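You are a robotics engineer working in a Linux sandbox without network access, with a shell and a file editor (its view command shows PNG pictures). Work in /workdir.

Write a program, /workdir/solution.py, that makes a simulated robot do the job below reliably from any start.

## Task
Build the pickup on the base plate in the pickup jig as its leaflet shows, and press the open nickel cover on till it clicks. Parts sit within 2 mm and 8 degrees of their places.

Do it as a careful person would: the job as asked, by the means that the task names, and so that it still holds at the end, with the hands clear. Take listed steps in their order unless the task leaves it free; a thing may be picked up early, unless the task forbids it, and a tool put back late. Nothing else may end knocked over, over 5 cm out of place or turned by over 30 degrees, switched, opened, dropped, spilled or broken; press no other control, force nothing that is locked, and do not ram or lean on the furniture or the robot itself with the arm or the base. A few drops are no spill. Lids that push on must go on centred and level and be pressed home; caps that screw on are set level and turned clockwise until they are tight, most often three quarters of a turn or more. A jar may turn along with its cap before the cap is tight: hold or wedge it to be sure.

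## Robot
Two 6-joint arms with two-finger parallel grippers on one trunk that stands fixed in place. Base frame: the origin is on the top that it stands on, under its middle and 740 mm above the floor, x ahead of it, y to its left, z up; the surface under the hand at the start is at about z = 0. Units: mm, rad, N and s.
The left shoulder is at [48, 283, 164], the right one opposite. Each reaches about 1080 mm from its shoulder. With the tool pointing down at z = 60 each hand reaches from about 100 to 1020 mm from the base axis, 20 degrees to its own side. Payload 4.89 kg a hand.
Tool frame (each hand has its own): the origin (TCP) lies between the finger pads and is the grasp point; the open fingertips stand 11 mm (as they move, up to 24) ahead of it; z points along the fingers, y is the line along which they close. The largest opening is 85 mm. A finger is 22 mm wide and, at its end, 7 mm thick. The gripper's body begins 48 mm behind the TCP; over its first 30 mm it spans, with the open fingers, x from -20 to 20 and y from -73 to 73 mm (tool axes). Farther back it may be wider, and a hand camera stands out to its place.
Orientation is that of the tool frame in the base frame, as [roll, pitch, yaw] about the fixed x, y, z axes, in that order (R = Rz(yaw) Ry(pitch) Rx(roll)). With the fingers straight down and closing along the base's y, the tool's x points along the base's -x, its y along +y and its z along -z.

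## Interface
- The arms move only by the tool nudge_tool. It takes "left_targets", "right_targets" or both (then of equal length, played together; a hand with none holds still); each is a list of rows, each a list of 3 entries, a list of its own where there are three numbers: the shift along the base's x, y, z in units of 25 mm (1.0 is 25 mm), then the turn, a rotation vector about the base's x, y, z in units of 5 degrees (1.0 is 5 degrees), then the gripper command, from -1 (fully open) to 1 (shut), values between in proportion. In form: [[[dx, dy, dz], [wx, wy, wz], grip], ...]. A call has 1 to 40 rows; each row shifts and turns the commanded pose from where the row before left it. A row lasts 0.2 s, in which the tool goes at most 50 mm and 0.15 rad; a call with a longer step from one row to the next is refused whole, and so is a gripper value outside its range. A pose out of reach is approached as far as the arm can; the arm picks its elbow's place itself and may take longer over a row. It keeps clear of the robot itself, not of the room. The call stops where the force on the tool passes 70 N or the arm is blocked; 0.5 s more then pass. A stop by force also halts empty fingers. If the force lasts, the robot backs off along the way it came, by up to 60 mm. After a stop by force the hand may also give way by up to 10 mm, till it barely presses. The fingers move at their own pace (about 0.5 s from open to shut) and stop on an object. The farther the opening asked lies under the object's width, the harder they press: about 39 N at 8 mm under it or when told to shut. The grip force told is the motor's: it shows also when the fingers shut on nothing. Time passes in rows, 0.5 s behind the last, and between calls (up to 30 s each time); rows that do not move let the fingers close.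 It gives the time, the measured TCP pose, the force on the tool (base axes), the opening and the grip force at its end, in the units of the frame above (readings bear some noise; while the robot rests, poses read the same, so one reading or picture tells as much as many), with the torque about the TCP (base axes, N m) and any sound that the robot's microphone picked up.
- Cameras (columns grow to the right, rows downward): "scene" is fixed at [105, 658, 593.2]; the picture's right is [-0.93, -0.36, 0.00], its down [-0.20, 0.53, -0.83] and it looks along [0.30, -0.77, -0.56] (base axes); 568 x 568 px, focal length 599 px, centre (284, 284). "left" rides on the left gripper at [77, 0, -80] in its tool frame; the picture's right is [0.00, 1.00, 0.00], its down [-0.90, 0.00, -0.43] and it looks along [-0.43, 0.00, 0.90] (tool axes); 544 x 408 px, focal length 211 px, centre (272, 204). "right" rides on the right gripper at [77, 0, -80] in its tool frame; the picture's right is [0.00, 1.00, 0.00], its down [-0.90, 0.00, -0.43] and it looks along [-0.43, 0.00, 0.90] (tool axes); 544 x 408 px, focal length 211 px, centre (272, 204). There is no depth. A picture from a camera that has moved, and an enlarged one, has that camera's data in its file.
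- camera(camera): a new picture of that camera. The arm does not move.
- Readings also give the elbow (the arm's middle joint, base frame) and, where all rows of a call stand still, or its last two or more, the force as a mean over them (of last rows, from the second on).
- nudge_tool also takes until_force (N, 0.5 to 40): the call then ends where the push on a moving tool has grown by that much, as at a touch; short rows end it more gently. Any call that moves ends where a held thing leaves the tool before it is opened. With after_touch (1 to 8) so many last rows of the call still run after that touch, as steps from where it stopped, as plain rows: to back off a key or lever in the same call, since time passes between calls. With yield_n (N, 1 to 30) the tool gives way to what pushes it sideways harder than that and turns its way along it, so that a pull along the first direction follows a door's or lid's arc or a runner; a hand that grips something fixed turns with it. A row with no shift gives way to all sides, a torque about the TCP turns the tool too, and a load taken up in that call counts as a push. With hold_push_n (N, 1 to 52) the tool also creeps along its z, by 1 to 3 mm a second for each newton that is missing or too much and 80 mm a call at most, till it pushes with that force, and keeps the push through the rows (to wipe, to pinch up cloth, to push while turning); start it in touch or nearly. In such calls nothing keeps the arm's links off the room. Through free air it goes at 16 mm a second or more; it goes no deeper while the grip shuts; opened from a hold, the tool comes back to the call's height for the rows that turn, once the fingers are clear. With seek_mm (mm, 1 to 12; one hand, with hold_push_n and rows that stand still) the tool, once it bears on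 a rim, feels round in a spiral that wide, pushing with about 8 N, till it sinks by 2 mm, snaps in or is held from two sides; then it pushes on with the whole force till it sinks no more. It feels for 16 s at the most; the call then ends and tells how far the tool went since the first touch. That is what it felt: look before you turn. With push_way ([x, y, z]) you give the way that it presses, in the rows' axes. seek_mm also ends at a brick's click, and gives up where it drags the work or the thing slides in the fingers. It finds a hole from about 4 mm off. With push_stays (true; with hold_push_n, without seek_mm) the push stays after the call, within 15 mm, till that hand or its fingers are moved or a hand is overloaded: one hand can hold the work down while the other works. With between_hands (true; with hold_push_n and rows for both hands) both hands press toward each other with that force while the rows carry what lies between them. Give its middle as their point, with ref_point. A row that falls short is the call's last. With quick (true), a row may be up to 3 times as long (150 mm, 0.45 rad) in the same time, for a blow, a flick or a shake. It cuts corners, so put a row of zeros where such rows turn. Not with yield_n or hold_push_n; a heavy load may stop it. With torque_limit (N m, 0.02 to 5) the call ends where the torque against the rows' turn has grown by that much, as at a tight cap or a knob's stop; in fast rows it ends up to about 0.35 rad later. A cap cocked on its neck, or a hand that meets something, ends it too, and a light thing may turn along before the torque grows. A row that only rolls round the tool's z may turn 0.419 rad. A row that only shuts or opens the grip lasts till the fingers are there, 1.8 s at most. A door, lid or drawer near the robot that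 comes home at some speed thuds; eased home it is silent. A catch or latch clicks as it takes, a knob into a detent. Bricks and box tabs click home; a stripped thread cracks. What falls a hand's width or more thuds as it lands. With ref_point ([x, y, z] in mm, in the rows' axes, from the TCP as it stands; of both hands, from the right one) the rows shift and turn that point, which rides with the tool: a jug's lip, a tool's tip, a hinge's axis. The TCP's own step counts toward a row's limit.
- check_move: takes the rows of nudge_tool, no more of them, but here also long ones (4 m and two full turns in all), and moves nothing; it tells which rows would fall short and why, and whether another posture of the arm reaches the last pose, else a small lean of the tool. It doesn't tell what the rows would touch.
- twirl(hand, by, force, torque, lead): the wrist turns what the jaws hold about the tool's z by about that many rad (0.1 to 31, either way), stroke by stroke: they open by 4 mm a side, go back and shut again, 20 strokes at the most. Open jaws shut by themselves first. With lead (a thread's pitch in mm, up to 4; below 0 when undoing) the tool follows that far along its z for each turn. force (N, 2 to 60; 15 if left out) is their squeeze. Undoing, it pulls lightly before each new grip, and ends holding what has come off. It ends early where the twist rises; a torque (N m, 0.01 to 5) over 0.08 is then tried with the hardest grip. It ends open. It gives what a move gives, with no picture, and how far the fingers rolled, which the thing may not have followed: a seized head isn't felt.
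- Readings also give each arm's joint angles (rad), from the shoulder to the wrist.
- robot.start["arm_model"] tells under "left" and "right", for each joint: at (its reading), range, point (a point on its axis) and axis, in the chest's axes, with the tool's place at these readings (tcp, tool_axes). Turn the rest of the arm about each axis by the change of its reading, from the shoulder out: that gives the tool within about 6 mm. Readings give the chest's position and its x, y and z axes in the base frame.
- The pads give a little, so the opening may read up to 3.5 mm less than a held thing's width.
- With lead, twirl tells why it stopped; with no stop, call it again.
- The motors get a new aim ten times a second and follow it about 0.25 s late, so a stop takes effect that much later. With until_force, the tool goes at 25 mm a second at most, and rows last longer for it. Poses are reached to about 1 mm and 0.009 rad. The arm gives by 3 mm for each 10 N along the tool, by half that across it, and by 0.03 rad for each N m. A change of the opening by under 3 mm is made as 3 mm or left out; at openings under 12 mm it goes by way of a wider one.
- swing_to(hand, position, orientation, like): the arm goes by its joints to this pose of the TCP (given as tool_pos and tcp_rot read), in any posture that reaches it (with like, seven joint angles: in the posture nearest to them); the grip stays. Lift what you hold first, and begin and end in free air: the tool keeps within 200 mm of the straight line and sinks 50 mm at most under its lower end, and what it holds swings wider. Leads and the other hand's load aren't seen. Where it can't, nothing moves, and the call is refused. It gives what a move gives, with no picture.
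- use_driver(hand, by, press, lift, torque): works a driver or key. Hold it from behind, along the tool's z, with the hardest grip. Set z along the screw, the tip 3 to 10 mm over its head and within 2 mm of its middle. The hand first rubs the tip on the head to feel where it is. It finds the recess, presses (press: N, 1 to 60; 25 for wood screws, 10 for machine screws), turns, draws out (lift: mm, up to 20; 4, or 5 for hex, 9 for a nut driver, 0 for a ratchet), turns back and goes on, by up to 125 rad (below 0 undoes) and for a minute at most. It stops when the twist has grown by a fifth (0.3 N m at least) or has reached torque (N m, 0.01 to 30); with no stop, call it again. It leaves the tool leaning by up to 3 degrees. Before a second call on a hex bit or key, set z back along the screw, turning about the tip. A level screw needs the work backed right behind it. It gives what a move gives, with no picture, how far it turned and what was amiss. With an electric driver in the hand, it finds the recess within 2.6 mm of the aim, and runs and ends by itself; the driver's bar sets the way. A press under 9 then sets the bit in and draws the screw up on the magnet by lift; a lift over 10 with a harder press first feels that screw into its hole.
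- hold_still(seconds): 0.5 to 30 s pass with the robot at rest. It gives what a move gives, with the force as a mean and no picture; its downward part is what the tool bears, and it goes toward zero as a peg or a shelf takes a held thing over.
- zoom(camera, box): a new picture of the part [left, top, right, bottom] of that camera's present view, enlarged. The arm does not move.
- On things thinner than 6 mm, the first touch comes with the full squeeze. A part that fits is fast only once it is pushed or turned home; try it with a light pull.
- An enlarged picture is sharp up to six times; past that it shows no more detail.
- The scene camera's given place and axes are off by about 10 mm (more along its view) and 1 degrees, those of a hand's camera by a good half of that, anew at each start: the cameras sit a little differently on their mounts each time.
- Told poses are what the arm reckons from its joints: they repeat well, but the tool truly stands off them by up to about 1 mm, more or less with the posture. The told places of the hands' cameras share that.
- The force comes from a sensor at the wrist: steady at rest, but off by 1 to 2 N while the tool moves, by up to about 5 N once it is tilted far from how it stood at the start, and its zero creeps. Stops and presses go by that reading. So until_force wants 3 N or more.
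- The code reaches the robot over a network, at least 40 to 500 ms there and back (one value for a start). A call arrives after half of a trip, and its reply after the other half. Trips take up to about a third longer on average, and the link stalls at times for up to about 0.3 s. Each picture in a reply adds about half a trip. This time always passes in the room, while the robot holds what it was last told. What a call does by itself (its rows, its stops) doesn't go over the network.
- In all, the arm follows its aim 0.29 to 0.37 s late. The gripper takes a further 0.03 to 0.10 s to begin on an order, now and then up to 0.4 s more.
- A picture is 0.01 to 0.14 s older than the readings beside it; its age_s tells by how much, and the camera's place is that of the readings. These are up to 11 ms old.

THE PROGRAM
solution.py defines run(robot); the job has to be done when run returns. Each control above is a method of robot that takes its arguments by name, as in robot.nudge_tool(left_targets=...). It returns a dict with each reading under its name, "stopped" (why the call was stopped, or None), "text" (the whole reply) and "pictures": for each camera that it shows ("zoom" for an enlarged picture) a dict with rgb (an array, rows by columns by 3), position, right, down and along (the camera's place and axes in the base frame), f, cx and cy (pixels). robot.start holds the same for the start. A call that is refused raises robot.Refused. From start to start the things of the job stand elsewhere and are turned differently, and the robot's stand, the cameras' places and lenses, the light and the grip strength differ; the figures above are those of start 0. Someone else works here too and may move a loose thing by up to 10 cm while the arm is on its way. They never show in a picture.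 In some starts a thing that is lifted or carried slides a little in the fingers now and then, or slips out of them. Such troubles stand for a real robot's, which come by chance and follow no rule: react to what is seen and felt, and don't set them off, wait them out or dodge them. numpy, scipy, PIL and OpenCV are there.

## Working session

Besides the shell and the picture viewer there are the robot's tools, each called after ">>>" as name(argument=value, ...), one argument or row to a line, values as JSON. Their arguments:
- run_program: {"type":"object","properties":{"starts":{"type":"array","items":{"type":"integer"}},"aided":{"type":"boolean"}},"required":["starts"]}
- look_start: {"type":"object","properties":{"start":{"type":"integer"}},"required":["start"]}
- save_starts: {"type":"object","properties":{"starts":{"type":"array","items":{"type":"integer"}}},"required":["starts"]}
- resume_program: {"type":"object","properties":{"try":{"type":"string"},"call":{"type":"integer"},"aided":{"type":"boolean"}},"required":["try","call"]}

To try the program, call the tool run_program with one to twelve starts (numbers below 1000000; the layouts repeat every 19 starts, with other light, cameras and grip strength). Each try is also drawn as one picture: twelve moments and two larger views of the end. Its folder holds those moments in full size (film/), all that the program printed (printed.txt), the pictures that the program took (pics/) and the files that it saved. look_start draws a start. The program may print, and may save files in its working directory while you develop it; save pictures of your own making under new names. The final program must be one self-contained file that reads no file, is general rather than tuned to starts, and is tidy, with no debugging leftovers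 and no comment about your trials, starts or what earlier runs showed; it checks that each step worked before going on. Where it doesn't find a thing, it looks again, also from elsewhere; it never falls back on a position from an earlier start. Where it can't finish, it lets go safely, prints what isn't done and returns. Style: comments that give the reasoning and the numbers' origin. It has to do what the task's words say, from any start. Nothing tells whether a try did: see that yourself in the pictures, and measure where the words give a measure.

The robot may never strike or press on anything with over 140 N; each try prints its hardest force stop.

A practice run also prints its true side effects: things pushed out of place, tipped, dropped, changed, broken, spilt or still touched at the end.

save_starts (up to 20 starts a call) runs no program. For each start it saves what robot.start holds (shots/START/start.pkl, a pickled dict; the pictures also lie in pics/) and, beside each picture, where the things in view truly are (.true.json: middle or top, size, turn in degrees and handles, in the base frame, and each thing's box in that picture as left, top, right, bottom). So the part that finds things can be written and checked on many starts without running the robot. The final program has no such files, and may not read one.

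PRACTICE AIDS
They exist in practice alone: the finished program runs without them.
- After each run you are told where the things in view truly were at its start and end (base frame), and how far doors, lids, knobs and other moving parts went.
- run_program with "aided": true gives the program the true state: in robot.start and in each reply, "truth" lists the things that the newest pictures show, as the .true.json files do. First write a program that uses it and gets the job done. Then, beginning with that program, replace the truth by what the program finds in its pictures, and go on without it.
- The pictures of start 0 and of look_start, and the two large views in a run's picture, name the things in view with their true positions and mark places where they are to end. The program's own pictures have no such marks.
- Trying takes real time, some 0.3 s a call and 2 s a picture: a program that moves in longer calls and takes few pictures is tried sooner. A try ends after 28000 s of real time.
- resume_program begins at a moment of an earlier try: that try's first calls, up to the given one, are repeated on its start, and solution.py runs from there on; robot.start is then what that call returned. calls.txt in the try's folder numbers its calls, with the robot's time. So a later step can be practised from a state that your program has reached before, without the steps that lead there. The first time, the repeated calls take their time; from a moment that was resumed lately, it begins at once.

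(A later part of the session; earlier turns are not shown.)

```bash
cd /workdir; cat dev/core.py dev/vis.py
```

```text
import cv2
import numpy as np
from scipy.optimize import least_squares
from scipy.spatial.transform import Rotation

DOWN = np.diag([-1.0, 1.0, -1.0])
UP = np.array([0.0, 0.0, 1.0])
CAMERA_AT = np.array([77.0, 0.0, -80.0])
CAMERA_AXES = np.array([[0, -0.9023, -0.431], [1, 0, 0], [0, -0.431, 0.9023]])


def turn(vector):
    return Rotation.from_rotvec(vector).as_matrix()


def turn_vector(matrix):
    return Rotation.from_matrix(matrix).as_rotvec()


def about_z(degrees):
    return turn(UP * np.radians(degrees))


def tool_axes(yaw, pitch=0.0, roll=0.0):
    return about_z(yaw) @ DOWN @ turn(np.radians([roll, -pitch, 0]))


def yaw_of(axes):
    return np.degrees(np.arctan2(-axes[0, 1], axes[1, 1]))


def wrap(degrees, period=360.0):
    return (degrees + period / 2) % period - period / 2


def fingertip(opening):
    return 24.2 - 57 + np.sqrt(57 ** 2 - (opening / 2 - 5.5) ** 2)


class View:
    def __init__(self, picture, mount=np.zeros(6)):
        self.rgb = np.asarray(picture["rgb"])
        self.f = picture["f"]
        self.centre = np.array([picture["cx"], picture["cy"]]) - 0.5
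        u, _, vt = np.linalg.svd(np.array([picture[k] for k in ("right", "down", "along")], float).T)
        self.told = np.array(picture["position"], float), u @ vt
        self.image = cv2.GaussianBlur(np.sqrt(self.rgb.astype(np.float32) + 8), (0, 0), 0.7)
        self.set_mount(mount)

    def set_mount(self, mount):
        eye, axes = self.told
        self.eye, self.axes = eye + axes @ mount[:3], axes @ turn(mount[3:6])

    def project(self, points):
        q = (points - self.eye) @ self.axes
        return q[..., :2] / np.maximum(q[..., 2:], 1.0) * self.f + self.centre

    def shows(self, points):
        pixels = self.project(points)
        return ((pixels > 3) & (pixels < np.array(self.rgb.shape[1::-1]) - 4)).all(-1)


class Hand:
    def __init__(self, robot, side):
        self.robot, self.side = robot, side
        self.base = np.array(robot.start["arm_model"][side]["point"][0][:2], float)
        self.lens = robot.start["pictures"][side]
        self.mount = np.zeros(6)
        self.grip = -1.0
        self.read(robot.start)
        self.aim, self.aim_axes = self.pos, self.axes

    def read(self, reply):
        self.pos = np.array(reply[self.side + "_tool_pos"], float)
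        self.axes = Rotation.from_euler("xyz", reply[self.side + "_tcp_rot"]).as_matrix()
        self.force = np.array(reply[self.side + "_wrist_force"], float)
        self.width = reply[self.side + "_gripper_width"]
        self.squeeze = reply[self.side + "_gripper_force"]
        self.stopped = reply.get("stopped")
        self.heard = reply.get("heard") or ""

    def heading(self, pos):
        d = pos[:2] - self.base
        offset = np.arcsin(min(1.0, 133 / np.linalg.norm(d)))
        return np.degrees(np.arctan2(d[1], d[0]) + (offset if self.side == "left" else -offset))

    def keep_off(self, pos, distance):
        d = pos[:2] - self.base
        return np.r_[self.base + d * max(1.0, distance / np.linalg.norm(d)), pos[2]]

    def rows_to(self, start, start_axes, end, end_axes, step):
        def unwound(pos, axes):
            return self.heading(pos) + wrap(yaw_of(axes) - self.heading(pos))
        spin = unwound(end, end_axes) - unwound(start, start_axes)
        lean = turn_vector(end_axes @ (about_z(spin) @ start_axes).T)
        radius = min(320.0, *(np.linalg.norm(p[:2] - self.base) for p in (start, end)))
        way = np.array([self.keep_off(p, radius) for p in np.linspace(start, end, 50)])
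        along = np.r_[0, np.cumsum(np.linalg.norm(np.diff(way, axis=0), axis=1) + 1e-9)]
        angle = np.hypot(np.radians(spin), np.linalg.norm(lean))
        shares = np.linspace(0, 1, 1 + int(np.ceil(max(along[-1] / step, angle / 0.135))))
        shifts = np.diff([np.interp(shares * along[-1], along, c) for c in way.T]).T
        turns = [turn(lean * s) @ about_z(spin * s) for s in shares]
        return [[(shift / 25).tolist(), (np.degrees(turn_vector(b @ a.T)) / 5).tolist(), self.grip]
                for shift, a, b in zip(shifts, turns, turns[1:])]

    def overlook(self, point, eye):
        point = np.asarray(point, float)
        eye = self.keep_off(np.asarray(eye, float), 280.0)
        axes = turn(np.cross(-UP, (point - eye) / np.linalg.norm(point - eye))) @ DOWN
        return self.move(eye - axes @ CAMERA_AT, axes)

    def play(self, rows, **options):
        for k in range(0, len(rows), 40):
            self.read(self.robot.nudge_tool(**{self.side + "_targets": rows[k:k + 40]}, **options))
            if self.stopped:
                break

    def move(self, pos, axes=None, step=35.0, **options):
        pos = np.array(pos, float)
        axes = self.aim_axes if axes is None else axes
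        self.play(self.rows_to(self.aim, self.aim_axes, pos, axes, step) + [[[0, 0, 0], [0, 0, 0], self.grip]], **options)
        self.aim = self.pos + 0.8 * np.clip(pos - self.pos, -0.55, 0.55)
        self.aim_axes = turn(0.8 * np.clip(turn_vector(axes @ self.axes.T), -0.005, 0.005)) @ self.axes
        return not self.stopped and np.linalg.norm(pos - self.pos) < 3

    def reaches(self, pos, axes):
        rows = self.rows_to(self.aim, self.aim_axes, np.array(pos, float), axes, 60.0)
        return "fall short" not in self.robot.check_move(**{self.side + "_targets": rows})["text"]

    def open_to(self, width):
        self.grip = float(np.clip(1 - width / 42.5, -1, 1))
        self.play([[[0, 0, 0], [0, 0, 0], self.grip]])

    def picture(self):
        return View(self.robot.camera(camera=self.side)["pictures"][self.side], self.mount)

    def look(self, point, span):
        axes = self.axes @ CAMERA_AXES
        eye = self.pos + self.axes @ CAMERA_AT + axes @ self.mount[:3]
        q = (axes @ turn(self.mount[3:])).T @ (np.asarray(point) - eye)
        size = np.array(self.lens["rgb"].shape[1::-1], float)
        half = size * np.clip(span * self.lens["f"] / q[2] / size[0], 1 / 6, 1) / 2
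        middle = np.clip(q[:2] / q[2] * self.lens["f"] + size / 2, half, size - half)
        reply = self.robot.zoom(camera=self.side, box=[*(middle - half), *(middle + half)])
        return View(reply["pictures"]["zoom"], self.mount)


def line(a, b, count, trim=0.5):
    a, b = np.array(a, float), np.array(b, float)
    way = (b - a) / np.linalg.norm(b - a)
    return np.c_[np.linspace(a + trim * way, b - trim * way, count), np.tile(way, (count, 1))]


def arc(centre, radius, count, start=0.0, end=2 * np.pi):
    a = start + (np.arange(count) + 0.5) / count * (end - start)
    flat = np.zeros(count)
    return np.c_[np.c_[np.cos(a), np.sin(a), flat] * radius + centre, -np.sin(a), np.cos(a), flat]


def outline(a, b, radius, counts, z=0.0):
    across, along, corner = counts
    edges = []
    for k, (i, j) in enumerate(((1, 1), (-1, 1), (-1, -1), (1, -1))):
        edges.append(arc([i * (a - radius), j * (b - radius), z], radius, corner, k * np.pi / 2, (k + 1) * np.pi / 2))
    for s in (1, -1):
        edges.append(line([s * a, -s * b, z], [s * a, s * b, z], along, radius + 0.6))
        edges.append(line([s * a, s * b, z], [-s * a, s * b, z], across, radius + 0.6))
    return np.vstack(edges)


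def flanks(centre, radius, low, high, eye, count):
    way = np.array([eye[1] - centre[1], centre[0] - eye[0]])
    way *= radius / max(np.linalg.norm(way), 1e-9)
    return np.vstack([line([*(centre + way), low], [*(centre + way), high], count),
                      line([*(centre - way), high], [*(centre - way), low], count)])


def plate_edges(eye):
    pins = [flanks(np.array([a * 9.0, b * 30.5]), 1.17, 1.2, 9.3, eye, 10) for a in (-1, 1) for b in (-1, 1)]
    return np.vstack([outline(20.58, 36.38, 0.4, (20, 36, 0))] + pins)


def coil_edges(pole, lift):
    poles = [arc([0, y, lift], pole, 14) for y in POLES]
    pin_holes = [arc([0, y, 0], 1.56, 8) for y in (-30.5, 30.5)]
    return np.vstack([outline(8.86, 34.0, 8.2, (1, 20, 6))] + poles + pin_holes)


def slug_edges(eye):
    eye = eye + 7 * UP
    near, side = np.copysign(1.0, eye[2]), np.arctan2(eye[1], eye[0])
    edges = [flanks(np.zeros(2), 2.44, -6.2, 6.2, eye, 12)]
    if abs(eye[2]) > 0.6 * np.linalg.norm(eye):
        edges += [arc([0, 0, 7 * near], 1.6, 14), arc([0, 0, 6.2 * near], 2.44, 14),
                  arc([0, 0, -6.2 * near], 2.44, 8, side - 1.2, side + 1.2)]
    else:
        edges += [arc([0, 0, 7 * near], 1.6, 6, side + 1.9, side + 4.4), arc([0, 0, -7 * near], 1.6, 6, side - 1.2, side + 1.2)]
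        edges += [arc([0, 0, z], 2.44, 6, side - 1.0, side + 1.0) for z in (-6.2, 6.2)]
    return np.vstack(edges) - [0, 0, 7, 0, 0, 0]


POLES = np.arange(-25.0, 26.0, 10.0)
EDGES = {
    "jig": lambda eye: np.r_[outline(40.0, 63.5, 1.0, (14, 22, 0), -14.0), outline(20.58, 36.38, 0.4, (8, 14, 0))],
    "plate": plate_edges,
    "plate's free half": lambda eye: np.array([edge for edge in plate_edges(eye) if edge[0] < -2]),
    "magnet": lambda eye: outline(6.25, 31.0, 0.2, (10, 20, 0)),
    "spacer": lambda eye: outline(4.04, 27.0, 0.2, (10, 20, 0)),
    "black coil": lambda eye: coil_edges(2.83, 0.4),
    "cream coil": lambda eye: coil_edges(2.68, 0.0),
    "cover": lambda eye: np.r_[outline(20.67, 36.5, 4.1, (14, 24, 3)), outline(15.67, 32.35, 2.0, (14, 24, 2))],
    "slug": slug_edges,
    "held slug": lambda eye: np.array([edge for edge in slug_edges(eye) if not -9 < edge[2] < 0]),
    "slug top": lambda eye: np.r_[arc([0, 0, 0], 1.6, 14), arc([0, 0, -0.8], 2.44, 14)],
}


def placed(edges, pos, axes):
    return np.c_[edges[:, :3] @ axes.T + pos, edges[:, 3:] @ axes.T]


def nearest_edges(view, pixels, normals, reach):
    steps = np.arange(-reach - 2, reach + 2.01, 0.5)
    along = np.c_[-normals[:, 1], normals[:, 0]]
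    profile = 0
    for side in (-1.5, 0, 1.5):
        at = (pixels[:, None] + steps[:, None] * normals[:, None] + side * along[:, None]).astype(np.float32)
        profile = profile + cv2.remap(view.image, at[..., 0], at[..., 1], cv2.INTER_LINEAR,
                                      borderMode=cv2.BORDER_REPLICATE) / 3
    slope, steps = np.linalg.norm(profile[:, 2:] - profile[:, :-2], axis=2), steps[1:-1]
    middle = slope[:, 1:-1]
    peaks = (middle >= slope[:, :-2]) & (middle > slope[:, 2:])
    merit = peaks * np.sqrt(middle) * np.exp(-0.5 * (steps[1:-1] / reach) ** 2)
    best, rows = merit.argmax(1) + 1, np.arange(len(pixels))
    a, b, c = (slope[rows, best + k] for k in (-1, 0, 1))
    offsets = steps[best] + 0.25 * (a - c) / np.minimum(a - 2 * b + c, -1e-6)
    return offsets, np.clip((b - 0.12) / 0.3, 0, 1) * (merit.max(1) > 0)


def adjust(model, spread, views, reaches):
    spread = np.array(spread, float)
    free = np.flatnonzero(spread)
    x = np.zeros(len(spread))
    for reach in reaches:
        slopes, offsets, weights = [], [], []
        for view in views:
            edges = model(x, view)
            pixels = view.project(edges[:, :3])
            along = view.project(edges[:, :3] + 0.05 * edges[:, 3:]) - pixels
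            normals = np.c_[along[:, 1], -along[:, 0]] / (np.linalg.norm(along, axis=1, keepdims=True) + 1e-12)
            shown = view.shows(edges[:, :3])
            offset, weight = nearest_edges(view, pixels, normals, reach)
            nudged = [view.project(model(x + 1e-3 * spread * (np.arange(len(x)) == i), view)[:, :3]) for i in free]
            slopes.append((1e3 * ((np.array(nudged) - pixels) * normals).sum(2)).T[shown])
            offsets.append(offset[shown])
            weights.append(weight[shown])
        slopes, offsets, weights = np.vstack(slopes), np.concatenate(offsets), np.concatenate(weights)
        step = np.zeros(len(free))
        for _ in range(8):
            w = weights / (1 + ((offsets - slopes @ step) / max(0.5, reach / 4)) ** 2) ** 2
            step = np.linalg.solve((slopes.T * w) @ slopes + np.eye(len(free)),
                                   (slopes.T * w) @ offsets - x[free] / spread[free])
        x[free] += step * spread[free]
    agree = (np.abs(offsets - slopes @ step) < 1.0) * weights
    return x, agree.sum() / max(len(agree), 20)


def flatten(view, centre, half, cell):
    ticks = [np.arange(-n, n + 1) * cell for n in np.ceil(np.broadcast_to(half, 2) / cell).astype(int)]
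    grid = np.stack(np.meshgrid(*ticks, [0.0], indexing="ij"), -1)[:, :, 0] + centre
    pixels = view.project(grid).astype(np.float32)
    coarser = cell * view.f / max((centre - view.eye) @ view.axes[:, 2], 50.0)
    image = cv2.GaussianBlur(view.image, (0, 0), 0.4 * coarser) if coarser > 1.4 else view.image
    flat = cv2.remap(image, pixels[..., 0], pixels[..., 1], cv2.INTER_LINEAR, borderMode=cv2.BORDER_REPLICATE)
    return grid, flat, view.shows(grid)


def directions(flat, faint=0.15):
    gx, gy = cv2.Sobel(flat, -1, 0, 1, scale=1 / 8), cv2.Sobel(flat, -1, 1, 0, scale=1 / 8)
    field = np.dstack([(gx * gx - gy * gy).sum(2), (2 * gx * gy).sum(2)])
    return field / (np.linalg.norm(field, axis=2, keepdims=True) + np.float32(faint ** 2))


def match(views, kind, centre, half, turns, cell, count=1):
    centre = np.asarray(centre, float)
    rim = int(np.ceil((20 if "slug" in kind else 90 if kind == "jig" else 48) / cell))
    scores = 0
    for view in views:
        grid, flat, shown = flatten(view, centre, np.add(half, rim * cell), cell)
        field = directions(flat) * shown[..., None]
        maps = []
        for axes in turns:
            edges = placed(EDGES[kind](axes.T @ (view.eye - centre)), centre, axes)
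            a, b = (view.eye + (p - view.eye) * (centre[2] - view.eye[2]) / (p[:, 2:] - view.eye[2]) - centre
                    for p in (edges[:, :3], edges[:, :3] + 0.05 * edges[:, 3:]))
            along = (b - a)[:, :2] @ [1, 1j]
            doubled = -(along / (np.abs(along) + 1e-12)) ** 2 / len(along)
            stamp = np.zeros((2 * rim + 1, 2 * rim + 1, 2), np.float32)
            cells = np.clip(np.round(a[:, :2] / cell).astype(int) + rim, 0, 2 * rim)
            np.add.at(stamp, tuple(cells.T), np.c_[doubled.real, doubled.imag])
            maps.append(cv2.matchTemplate(field, stamp, cv2.TM_CCORR))
        scores = scores + np.array(maps) / len(views)
    best, which = scores.max(0), scores.argmax(0)
    found = []
    for _ in range(count):
        i, j = np.unravel_index(best.argmax(), best.shape)
        found.append(Pose(grid[i + rim, j + rim], turns[which[i, j]], best[i, j]))
        cv2.circle(best, (int(j), int(i)), int(10 / cell), -1.0, -1)
    return found


class Pose:
    def __init__(self, pos, axes, score=0.0):
        self.pos, self.axes, self.score = np.array(pos, float), axes, float(score)

    def at(self, *offset):
        return self.pos + self.axes @ offset


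def fit(views, kind, pose, spread, reaches=(5, 3, 2, 2)):
    shapes = {view: EDGES[kind](pose.axes.T @ (view.eye - pose.pos)) for view in views}

    def moved(x):
        return pose.pos + x[:3], pose.axes @ turn(x[3:])
    x, quality = adjust(lambda x, view: placed(shapes[view], *moved(x)), spread, views, reaches)
    return Pose(*moved(x), quality)


def colours(view, points):
    pixels = view.project(np.asarray(points, float)).astype(np.float32)[None]
    return cv2.remap(view.image, pixels[..., 0], pixels[..., 1], cv2.INTER_LINEAR,
                     borderMode=cv2.BORDER_REPLICATE)[0] ** 2 - 8
```

```bash
cd /workdir; cat dev/job.py dev/log.py dev/mk.sh dev/off.py dev/pv.py dev/tr.py
```

```text
SIZES = {"magnet": (6.25, 31.0, 4.0), "spacer": (4.0, 27.0, 4.0), "black coil": (8.87, 34.0, 11.0),
         "cream coil": (8.87, 34.0, 11.0), "cover": (20.67, 36.5, 17.1), "slug": (2.44, 2.44, 14.0)}
DEPTHS = {"magnet": 3.6, "spacer": 4.6, "black coil": 9.0, "cream coil": 9.0, "cover": 12.0, "slug": 5.2}
PLATE_TOP = 26.0
RACK_TOP = 14.0
TRAVEL = 95.0
CALIBRATION_POSES = ((0, 0, 0, 0, 130), (0, 0, 0, 70, 55), (0, 0, 0, 0, 55), (0, -25, 0, 0, 60), (0, 0, 22, 20, 60),
                     (0, 0, -22, 20, 60), (-90, 0, 0, 20, 55), (90, 0, 0, 20, 55), (180, 0, 0, 20, 55))


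class Stuck(Exception):
    pass


class Retry(Exception):
    pass


def turns_near(axes, span, step):
    return [about_z(a) @ axes for a in np.arange(-span, span + 0.01, step)]


def turns_of(kind):
    return [np.eye(3)] if kind == "slug" else turns_near(np.eye(3), 88, 4)


def best(poses):
    return max(poses, key=lambda pose: pose.score)


def flat_distance(a, b):
    return np.hypot(a[0] - b[0], a[1] - b[1])


def blueness(rgb):
    return (rgb[..., 2] + 5) / (rgb[..., 0] + 5)


def clutter(view, kind, part, axes, offset, opening):
    u, v = np.meshgrid(np.arange(-13.0, 13.1), np.arange(-1.0, 12.1) + opening / 2)
    feet = np.vstack([np.c_[u.ravel() - offset, s * v.ravel(), 0 * u.ravel()] for s in (-1, 1)])
    feet = part.pos + feet @ (about_z(yaw_of(axes)) @ DOWN).T
    centre = part.pos - UP * 0.3 * SIZES[kind][2]
    _, flat, _ = flatten(view, centre, 64, 0.8)
    edges = np.linalg.norm(directions(flat, 0.3), axis=2)
    return edges[tuple(np.round((feet - centre)[:, :2] / 0.8 + 80).astype(int).T)].mean()


class Job:
    def __init__(self, robot):
        self.hands = [Hand(robot, side) for side in ("left", "right")]
        self.hand = self.plate = self.held = None
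        self.views, self.guesses, self.surveys = [], {}, 0

    def set_up(self):
        self.plate = self.find_jig()
        self.hand, idle = sorted(self.hands, key=lambda h: abs(flat_distance(self.plate.pos, h.base) - 580) + (h.side == "right"))
        side = np.sign(idle.base[1])
        if not idle.move([-190, side * 850, 400], tool_axes(side * 90)):
            raise Stuck("the idle arm did not get out of the way")
        if not any(self.calibrate() for _ in range(2)):
            raise Stuck("the hand camera could not be calibrated on the plate")
        self.bench = self.plate.pos[2] - PLATE_TOP

    def find_jig(self):
        for x, y in ((330, 200), (400, 480), (450, 120)):
            for hand in self.hands:
                hand.move(hand.keep_off(np.array([x, np.sign(hand.base[1]) * y, 400]), 330), DOWN)
            seen = [(guess, hand) for hand in self.hands for guess in match(
                [hand.picture()], "jig", [400, hand.pos[1], PLATE_TOP], [260, 480], turns_of("jig"), 2.0, 2)]
            for guess, hand in sorted(seen, key=lambda item: -item[0].score):
                view = hand.look(guess.pos, 345)
                jig = match([view], "jig", guess.pos, 30, turns_near(guess.axes, 6, 2), 1.0)[0]
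                for half_turn in (0, 180):
                    jig.axes = jig.axes @ about_z(half_turn)
                    lead = colours(view, [jig.at(u, v, -5) for u in range(22, 36) for v in range(-66, -36, 2)])
                    if jig.score > 0.55 and np.mean(lead[:, 0] > 2 * lead[:, 1]) > 0.1:
                        return jig
        raise Stuck("the pickup jig was not found")

    def calibrate(self):
        hand = self.hand
        hand.overlook(self.plate.pos, [*self.plate.pos[:2], 340])
        start = match([hand.look(self.plate.pos, 345)], "jig", self.plate.pos, 45, turns_near(self.plate.axes, 4, 1), 1.0)[0]
        corners = outline(20.58, 36.38, 0.4, (2, 2, 0))
        spread = np.array([5, 5, 5, 0.015, 0.015, 0.015, 20, 20, 5, 0.05])
        views, sightings, x = [], [], np.zeros(10)

        def plate(x):
            return start.pos + x[6:9], turn(UP * x[9]) @ start.axes

        def misses(x):
            for view in views:
                view.set_mount(x[:6])
            shape = placed(corners, *plate(x))[:, :3]
            return np.concatenate([(v.project(shape) - s).ravel() / 3 for v, s in zip(views, sightings)] + [x / spread])

        for yaw, pitch, roll, ahead, back in CALIBRATION_POSES:
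            pos, axes = plate(x)
            tool = tool_axes(yaw, pitch, roll)
            if abs(wrap(yaw - hand.heading(pos))) > 160 or not self.go(pos + about_z(yaw) @ [ahead, 0, 0] - back * tool[:, 2], tool):
                continue
            view = hand.look(pos, 130)
            found = best(match([view], "plate", pos + UP * dz, 24, turns_near(axes, 2, 1), 0.4)[0] for dz in range(-9, 10, 3))
            if found.score > 0.45:
                views.append(view)
                sightings.append(view.project(placed(corners, found.pos, found.axes)[:, :3]))
                x = least_squares(misses, x, loss="soft_l1", x_scale=spread).x
                hand.mount = x[:6]
        if len(views) < 6:
            return False

        def model(dx, view):
            view.set_mount((x + dx)[:6])
            pos, axes = plate(x + dx)
            return placed(plate_edges(axes.T @ (view.eye - pos)), pos, axes)

        dx, quality = adjust(model, spread, views, (5, 3, 2, 2))
        hand.mount, self.plate = (x + dx)[:6], Pose(*plate(x + dx), quality)
        return quality > 0.55

    def go(self, pos, axes):
        return self.hand.reaches(pos, axes) and self.hand.move(pos, axes)

    def rise(self):
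        if self.hand.pos[2] < TRAVEL - 10:
            self.hand.move([*self.hand.aim[:2], TRAVEL], step=15)

    def travel(self, pos, axes):
        self.rise()
        return self.go([*pos[:2], TRAVEL], axes)

    def lower(self, pos, force=4.0, step=4.0):
        self.hand.move(pos, step=step, until_force=force)
        return self.hand.pos[2] - pos[2]

    def overlook(self, point, height, span, share=0.8):
        self.rise()
        eye = self.plate.pos + share * (point - self.plate.pos)
        self.hand.overlook(point, [*eye[:2], height])
        return self.hand.look(point, span)

    def survey(self):
        self.hand.open_to(85)
        shift = np.array([[0, 0, 0], [-30, 50, 0], [-50, -50, 0]])[self.surveys % 3]
        tiles = [self.plate.pos + [x, way * y, -PLATE_TOP] + shift
                 for x, way in ((130, 1), (-20, -1), (-170, 1)) for y in (-240, 0, 240)]
        self.views = [(tile, self.overlook(tile, 360, 345, 0.6)) for tile in tiles]
        self.wood = np.median([blueness(view.rgb[::8, ::8].astype(float)) for _, view in self.views])
        self.guesses, self.surveys = {}, self.surveys + 1

    def on_paper(self, view, part, kind):
        ring = arc(part.pos, SIZES[kind][1] + 12, 36)[:, :3]
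        return np.mean(blueness(colours(view, ring)) > 1.3 * self.wood) > 0.5

    def on_plate(self, pos):
        return (np.abs((pos - self.plate.pos) @ self.plate.axes)[:2] < [24, 40]).all()

    def tops(self, kind):
        return [self.bench + floor + SIZES[kind][2] for floor in ((RACK_TOP, 0) if kind in ("magnet", "spacer") else (0,))]

    def candidates(self, kind):
        found = []
        for tile, view in self.views:
            for top in self.tops(kind):
                if kind == "slug":
                    spots = [tile + [x, y, 0] for x in range(-120, 121, 40) for y in range(-160, 161, 40)]
                    near = [p for spot in spots for p in match([view], kind, [*spot[:2], top], 20, turns_of(kind), 0.5, 2)]
                else:
                    near = match([view], kind, [*tile[:2], top], [110, 150], turns_of(kind), 1.0, 3)
                found += [p for p in near if p.score > 0.62 and not self.on_plate(p.pos) and not self.on_paper(view, p, kind)]
        distinct = []
        for part in sorted(found, key=lambda p: -p.score):
            if all(flat_distance(part.pos, other.pos) > (6 if kind == "slug" else 14) for other in distinct):
                distinct.append(part)
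        return distinct[:30 if kind == "slug" else 4]

    def confirm(self, kind, guess):
        view = self.overlook(guess.pos, 280, 200)
        if kind == "slug":
            close = self.hand.look(guess.pos, 60)
            part = match([close], kind, guess.pos, 8, turns_of(kind), 0.25)[0]
            return (part, view) if part.score > 0.7 else None
        part = match([view], kind, guess.pos, 12, turns_near(guess.axes, 6, 1.5), 0.5)[0]
        if "coil" in kind:
            holes, face = (colours(view, [part.at(u, v, 0) for v in POLES]).mean() for u in (0, 5.5))
            if (holes < 0.75 * face) != (kind == "cream coil"):
                return None
        return (part, view) if part.score > 0.72 else None

    def find(self, kind):
        for fresh in range(4):
            if fresh or not self.views:
                self.survey()
            if kind not in self.guesses:
                self.guesses[kind] = self.candidates(kind)
            while self.guesses[kind]:
                found = self.confirm(kind, self.guesses[kind].pop(0))
                if found:
                    return found
        raise Stuck("no %s was found" % kind)

    def measure(self, kind, part, shape=None, half=5.0, least=0.5):
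        small = kind == "slug"
        view = self.hand.look(part.at(0, 0, -5 * small), 40 if small else 105)
        turns = [part.axes] if small else turns_near(part.axes, 4, 1)
        found = match([view], shape or kind, part.pos, half, turns, 0.15 if small else 0.3)[0]
        if found.score < least:
            return None
        return fit([view], shape or kind, found, [1, 1, 0, 0, 0, 0 if small else 0.03], (4, 3, 2))

    def take(self, kind, part, view, offset):
        hand = self.hand
        across = kind == "magnet"
        width = 2 * SIZES[kind][0 if across else 1]
        opening = min(85, width + 9)
        heading = hand.heading(part.pos)
        yaws = np.arange(-90, 91, 15) if kind == "slug" else [wrap(yaw_of(part.axes) + 90 * across + a) for a in (0, 180)]
        yaws = [yaw for yaw in yaws if abs(wrap(yaw - heading)) < 155]
        costs = [clutter(view, kind, part, tool_axes(yaw), offset, opening) + abs(yaw) / 3000 + 0.2 * (abs(yaw) > 100) for yaw in yaws]
        axes = tool_axes(yaws[np.argmin(costs)])
        grip_at = np.array([offset, 0, fingertip(width - 1) - DEPTHS[kind]])
        pos = part.pos - axes @ grip_at
        if not self.travel(pos, axes):
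            raise Retry("out of reach")
        hand.open_to(opening)
        if not self.measure(kind, part, half=2.5, least=0.68):
            raise Retry("gone")
        above = DEPTHS[kind] + 9
        if self.lower(pos + UP * above) > 1.5:
            raise Retry("blocked")
        part = self.measure(kind, part, least=0.6)
        if not part:
            raise Retry("gone")
        if kind != "slug":
            axes = tool_axes(yaw_of(axes) + wrap(yaw_of(part.axes) - yaw_of(axes), 90))
        pos = part.pos - axes @ grip_at
        hand.move(pos + UP * (above - 3), axes)
        if self.lower(pos, step=1.5) > 1.3:
            raise Retry("blocked")
        hand.open_to(width - 9)
        if abs(hand.width - width) > 2.5:
            raise Retry("missed")
        at = (part.pos - hand.pos) @ hand.axes * [1, 0, 1]
        self.held = kind, Pose(at, hand.axes.T @ about_z(yaw_of(hand.axes) + 90 * across))
        hand.move(hand.aim + UP * 8, step=3)

    def holding(self):
        kind, inner = self.held
        return Pose(self.hand.pos + self.hand.axes @ inner.pos, self.hand.axes @ inner.axes)

    def check_hold(self):
        hand, (kind, inner) = self.hand, self.held
        if min(abs(hand.width - 2 * half) for half in SIZES[kind][:2]) > 2.5:
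            self.held = None
            raise Retry("slipped")
        part = self.holding()
        small = kind == "slug"
        view = hand.look(part.at(0, 0, -5 * small), 40 if small else 105)
        shape = "held slug" if small else kind
        found = match([view], shape, part.pos, 4, [part.axes], 0.15 if small else 0.3)[0]
        seen = fit([view], shape, found, [1, 1, 0.1, 0, 0, 0] if small else [1, 1, 0.2, 0.01, 0.01, 0.02], (4, 3, 2))
        if seen.score > 0.4:
            self.held = kind, Pose((seen.pos - hand.pos) @ hand.axes, hand.axes.T @ seen.axes)

    def tool_for(self, target):
        kind, inner = self.held
        yaw = wrap(yaw_of(target.axes), 180)
        if kind != "slug":
            yaw = yaw_of(target.axes) - yaw_of(DOWN @ inner.axes)
            heading = self.hand.heading(target.pos)
            yaw = heading + wrap(yaw - heading, 180) if kind == "magnet" else wrap(yaw, 180)
        axes = tool_axes(yaw)
        return target.pos - axes @ inner.pos, axes

    def seat(self, kind, place):
        base = self.coil if kind == "slug" else self.plate
        return Pose(base.at(*place), base.axes)

    def put(self, kind, place, entry, built):
        hand = self.hand
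        height = SIZES[kind][2]
        for attempt in range(6):
            pos, axes = self.tool_for(self.seat(kind, place))
            side = pos - 30 * axes[:, 0] + UP * (entry + 16)
            if attempt == 0 and not self.travel(side, axes):
                raise Retry("out of reach")
            hand.move(side, axes, step=15)
            self.check_hold()
            if kind == "slug":
                self.coil = self.measure("cream coil", self.coil, half=2.5) or self.coil
            else:
                self.plate = self.measure("plate", self.plate, "plate's free half" if built else None, 2.5, 0.4) or self.plate
            target = self.seat(kind, place)
            pos, axes = self.tool_for(target)
            hand.move(pos + UP * (entry + 8), axes, step=15)
            hand.move(pos + UP * (entry + 2), step=3)
            tip = self.held[1].at(0, 0, -height)
            aim = target.at(0, 0, -height) + np.r_[[(0, 0), (0, 0), (.7, 0), (-.7, 0), (0, .7), (0, -.7)][attempt], 0]
            for _ in range(3):
                miss = (aim - hand.pos - hand.axes @ tip) * [1, 1, 0]
                if np.linalg.norm(miss) < 0.25:
                    break
                if np.linalg.norm(miss) > 0.7:
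                    hand.move(hand.aim + 0.7 * miss)
                else:
                    hand.move(hand.aim, turn(np.cross(miss, UP) / max(tip[2], 30)) @ hand.aim_axes)
            if self.press(kind, pos[2], entry):
                return
            hand.move([*hand.aim[:2], pos[2] + entry + 16], step=5)
        raise Stuck("the %s did not go into its place" % kind)

    def press(self, kind, z, entry):
        hand = self.hand
        if kind == "slug":
            return self.lower([*hand.aim[:2], z + 7.4], 5, 0.6) < 1.4
        left = self.lower([*hand.aim[:2], z - 2.5], 6, 0.7) - 2.5
        if kind != "cover":
            return left < 1.8
        if left > 6:
            return False
        for force in (28, 38):
            self.lower(hand.aim - UP * 14, force, 0.7)
            if "snap" in hand.heard or "click" in hand.heard:
                return True
        return False

    def release(self):
        hand = self.hand
        hand.open_to(hand.width + (5.5 if self.held[0] == "spacer" else 8))
        self.held = None
        hand.move(hand.aim + UP * 20, step=5)

    def inspect(self, kind, place):
        hand = self.hand
        target = self.seat(kind, place)
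        hand.move(np.r_[hand.aim[:2] - 30 * hand.axes[:2, 0], target.pos[2] + 45], step=15)
        part = self.measure(kind, target, "slug top" if kind == "slug" else None, 3.5, 0.4)
        if kind == "cream coil":
            self.coil = part or target
        return part

    def install(self, kind, place, entry, offset=0.0, built=False):
        for _ in range(12):
            try:
                part, view = self.find(kind)
                self.take(kind, part, view, offset)
                self.put(kind, place, entry, built)
                self.release()
                self.inspect(kind, place)
                return
            except Retry:
                if self.held:
                    raise Stuck("the %s could not be carried" % kind)
        raise Stuck("the %s could not be picked up" % kind)

    def build(self, to_do):
        self.set_up()
        far = np.sign(self.plate.axes[0, 0])
        self.install("magnet", (0, 0, 4), 3)
        for side in (-1, 1):
            self.install("spacer", (12.6 * side, 0, 4), 11, 10.0 * side * far)
        self.install("black coil", (9, 0, 15), 7)
        self.install("cream coil", (-9, 0, 15), 7, built=True)
        for v in POLES:
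            self.install("slug", (0, v, 3), 11, 6.0)
        self.install("cover", (0, 0, 17.6), 18, built=True)
        self.rise()
        self.hand.open_to(85)
        self.overlook(self.plate.pos, 280, 130)


def run(robot):
    job = Job(robot)
    try:
        job.build([])
    except Stuck as reason:
        print("Not done:", reason)


# ---------------- dev logger (not part of the final program) ----------------
import pickle, functools, time, traceback
np.set_printoptions(precision=2, suppress=True, linewidth=220)
EV = []; ST = dict(n=0, depth=0, quiet=0, t=0, truth=None)
def _s(x):
    if isinstance(x, Pose):
        return 'P(%.2f %.2f %.2f y%.1f t%.1f s%.2f)' % (*x.pos, yaw_of(x.axes), np.degrees(np.arccos(min(1, abs(x.axes[2, 2])))), x.score)
    if isinstance(x, View): return 'V%d' % x.n
    if isinstance(x, np.ndarray) and x.shape == (3, 3): return 'R(y%.1f t%.1f)' % (yaw_of(x), np.degrees(np.arccos(min(1, abs(x[2, 2])))))
    if isinstance(x, (list, tuple, np.ndarray)): return '[' + ' '.join(_s(a) for a in list(x)[:12]) + ']'
    if isinstance(x, (float, np.floating)): return '%.2f' % x
    if hasattr(x, '__dict__'): return type(x).__name__
    return str(x)
LINES = []
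def say(*a): LINES.append('%4d %s%s' % (ST['n'], ' ' * ST['depth'], ' '.join(map(str, a))))
class Spy:
    def __init__(s, r): s.r = r; s.start = r.start; s.Refused = r.Refused
    def __getattr__(s, k):
        def f(**kw):
            ST['n'] += 1; r = getattr(s.r, k)(**kw); ST['t'] = r.get('time', ST['t'])
            if r.get('heard') or (r.get('stopped') and 'until_force' not in kw) or 'left the tool' in str(r.get('stopped')): say('!!', r.get('heard'), r.get('stopped'))
            if k == 'check_move' and 'fall short' in r['text']: say('!!', r['text'][:200])
            if r.get('truth'): EV.append(('truth', ST['n'], r['truth']))
            return r
        return f
_vi = View.__init__
def _init(s, picture, mount=np.zeros(6)):
    _vi(s, picture, mount); s.n = ST['n']; h = ST['job'].hand
    EV.append(('view', s.n, dict({k: v for k, v in picture.items() if k != 'rgb'}, mount=np.array(mount), tool=h and (h.pos, h.axes, h.width))))
View.__init__ = _init
def wrapm(cls, name, pre=False, quiet=False, state=False):
    f = getattr(cls, name)
    def g(s, *a, **k):
        if pre: say('>', name, _s(a), 't=%d' % ST['t'])
        ST['depth'] += 1; ST['quiet'] += quiet
        try: r = f(s, *a, **k)
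        except Exception as e:
            if pre: say('X', name, repr(e))
            raise
        finally: ST['depth'] -= 1; ST['quiet'] -= quiet
        h = s if cls is Hand else s.hand
        if not ST['quiet'] and (not pre or r is not None):
            say(name, '' if pre else _s(a), '->', _s(r), *(['at', _s(h.pos), 'F', _s(h.force), 'w', h.width, 'STOP' * bool(h.stopped)] if state else []))
        return r
    setattr(cls, name, g)
for n, o in dict(install='p', take='p', put='p', calibrate='q', find_jig='q', survey='pq', candidates='q', confirm='', lower='s', press='', check_hold='p', inspect='p',
                 set_down='p', stand_up='p', lay_down='p', free_spot='q', relocate='p', fetch='p', grasp='p', line_up='s', tumbled='q', let_go='p', fallen='q', pinch='p', right='p', feel='s', final_check='p').items():
    if hasattr(Job, n): wrapm(Job, n, 'p' in o, 'q' in o, 's' in o)
wrapm(Hand, 'open_to', state=True)
_match, _fit, _clutter = match, fit, clutter
def match(views, kind, centre, *a, **k):
    r = _match(views, kind, centre, *a, **k)
    if not ST['quiet']: ST['m'] = 'match %s d%s s%.2f' % (kind, _s(r[0].pos - centre), r[0].score); say(ST['m'])
    return r
def fit(views, kind, pose, *a, **k):
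    r = _fit(views, kind, pose, *a, **k); EV.append(('fit', [v.n for v in views], kind, r.pos, r.axes, r.score))
    if not ST['quiet']:
        if LINES[-1].endswith(ST.get('m', '#')): LINES[-1] += ' fit ' + _s(r)
        else: say('fit', kind, _s(r))
    return r
_ji = Job.__init__
def _jinit(s, robot): _ji(s, robot); ST['job'] = s
Job.__init__ = _jinit
_run = run
def run(robot):
    import builtins, io, contextlib
    out = io.StringIO()
    try:
        with contextlib.redirect_stdout(out): _run(Spy(robot))
    except Exception: out.write(traceback.format_exc())
    j = ST['job']; say('END t=%d' % ST['t'], out.getvalue(), 'mount', j.hand and j.hand.mount * [1, 1, 1, 1e3, 1e3, 1e3], _s(j.plate))
    open('log.txt', 'w').write('\n'.join(LINES) + '\n'); pickle.dump(EV, open('ev.pkl', 'wb'))
    print(out.getvalue()[-600:], 'calls', ST['n'], 't', ST['t'], 'retries', sum(' X ' in l for l in LINES))
#!/bin/sh
cd /workdir && cat dev/core.py dev/vis.py dev/job.py dev/log.py > solution.py && python -m pyflakes solution.py 2>/dev/null; python -c "import solution"
# offline helpers
import pickle,glob,sys,time,json
exec(open('/workdir/dev/core.py').read()); exec(open('/workdir/dev/vis.py').read())
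np.set_printoptions(precision=2,suppress=True,linewidth=200)
def sheet(ims,nc,out='/workdir/pics/a.png',sc=1):
    h=max(i.shape[0] for i in ims);w=max(i.shape[1] for i in ims); W=np.zeros((h*((len(ims)+nc-1)//nc),w*nc,3),np.uint8)
    for k,i in enumerate(ims): W[h*(k//nc):h*(k//nc)+i.shape[0],w*(k%nc):w*(k%nc)+i.shape[1]]=i
    cv2.imwrite(out,cv2.resize(W,None,fx=sc,fy=sc,interpolation=cv2.INTER_AREA)[...,::-1])
def draw(v,E,sc=1,text='',im=None,col=(0,255,255)):
    im=cv2.resize(v.rgb,None,fx=sc,fy=sc,interpolation=cv2.INTER_CUBIC).copy() if im is None else im
    if E is not None:
      for u in v.project(E[:,:3]): cv2.circle(im,tuple(np.round(np.clip(((u+.5)*sc-.5),-999,9999)*8).astype(int)),7,col,-1,cv2.LINE_AA,3)
    cv2.putText(im,text,(4,16),0,.55,(0,255,0),1,cv2.LINE_AA); return im
def load(pat='runs/01[45]*/log.pkl'):
    M=pickle.load(open('/workdir/dev/mounts.pkl','rb'))
    for d in sorted(glob.glob(pat)):
        D=pickle.load(open(d,'rb')); D['m']=M[d][:6]; D['zb']=M[d][8]; D['s']=int(d.split('start')[1].split('/')[0]); yield D
NAMES={'magnet':'bar magnet','spacer':'maple spacer','black coil':'black screw coil','cream coil':'cream slug coil','cover':'open nickel cover','slug':'pole slug'}
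def truth(D,k):
    S=[]
    for t in D['truth']:
        if t['name']==NAMES[k] and all(np.linalg.norm(np.subtract(t['centre'],q['centre']))>5 for q in S): S.append(t)
    return S
def show(v,kind,p,sc=1,text='',im=None,col=(0,255,255)): return draw(v,placed(EDGES[kind](p.axes.T@(v.eye-p.pos)),p.pos,p.axes),sc,text,im,col)
class Run:
    def __init__(s,d):
        s.d='/workdir/runs/'+d; s.ev=pickle.load(open(s.d+'/ev.pkl','rb')); s.meta={e[1]:e[2] for e in s.ev if e[0]=='view'}
        s.log=open(s.d+'/log.txt').read().split('\n')
    def view(s,n):
        f=sorted((f for f in glob.glob(s.d+'/pics/*.png') if '/000_' not in f),key=lambda f:int(f.split('/')[-1].split('_')[0]))[sorted(s.meta).index(n)]; m=s.meta[n]
        v=View(dict(m,rgb=cv2.imread(f)[...,::-1].copy()),m['mount']); v.tool=m['tool']; v.n=n; return v
    def pic(s,n,marks=True):
        v=s.view(n); im=draw(v,None,1,'%s:%d'%(s.d.split('/')[-1],n))
        for e in s.ev:
            if marks and e[0]=='fit' and n in e[1] and e[2] in EDGES: show(v,e[2],Pose(e[3],e[4]),1,'',im)
        return im
# pv.py ncols scale run:n,n,n ...   (prefix '-' on run for no marks)
import sys
exec(open('/workdir/dev/off.py').read())
ims=[]
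for a in sys.argv[3:]:
    d,ns=a.split(':'); R=Run(d.lstrip('-')); ims+=[R.pic(int(n),d[0]!='-') for n in ns.split(',')]
sheet(ims,int(sys.argv[1]),sc=float(sys.argv[2]))
# tr.py run name : truth history
import sys,pickle
ev=pickle.load(open('/workdir/runs/%s/ev.pkl'%sys.argv[1],'rb')); seen=[]
for e in ev:
    if e[0]=='truth':
        for t in e[2]:
            if any(k in t['name'] for k in sys.argv[2:]):
                k=(t['name'],t['centre'],t['yaw'],t['tilt'])
                if not any(k[0]==q[0] and max(abs(a-b) for a,b in zip(k[1],q[1]))<1.5 and abs(k[3]-q[3])<3 for q in seen): seen.append(k); print(e[1],*k)
```

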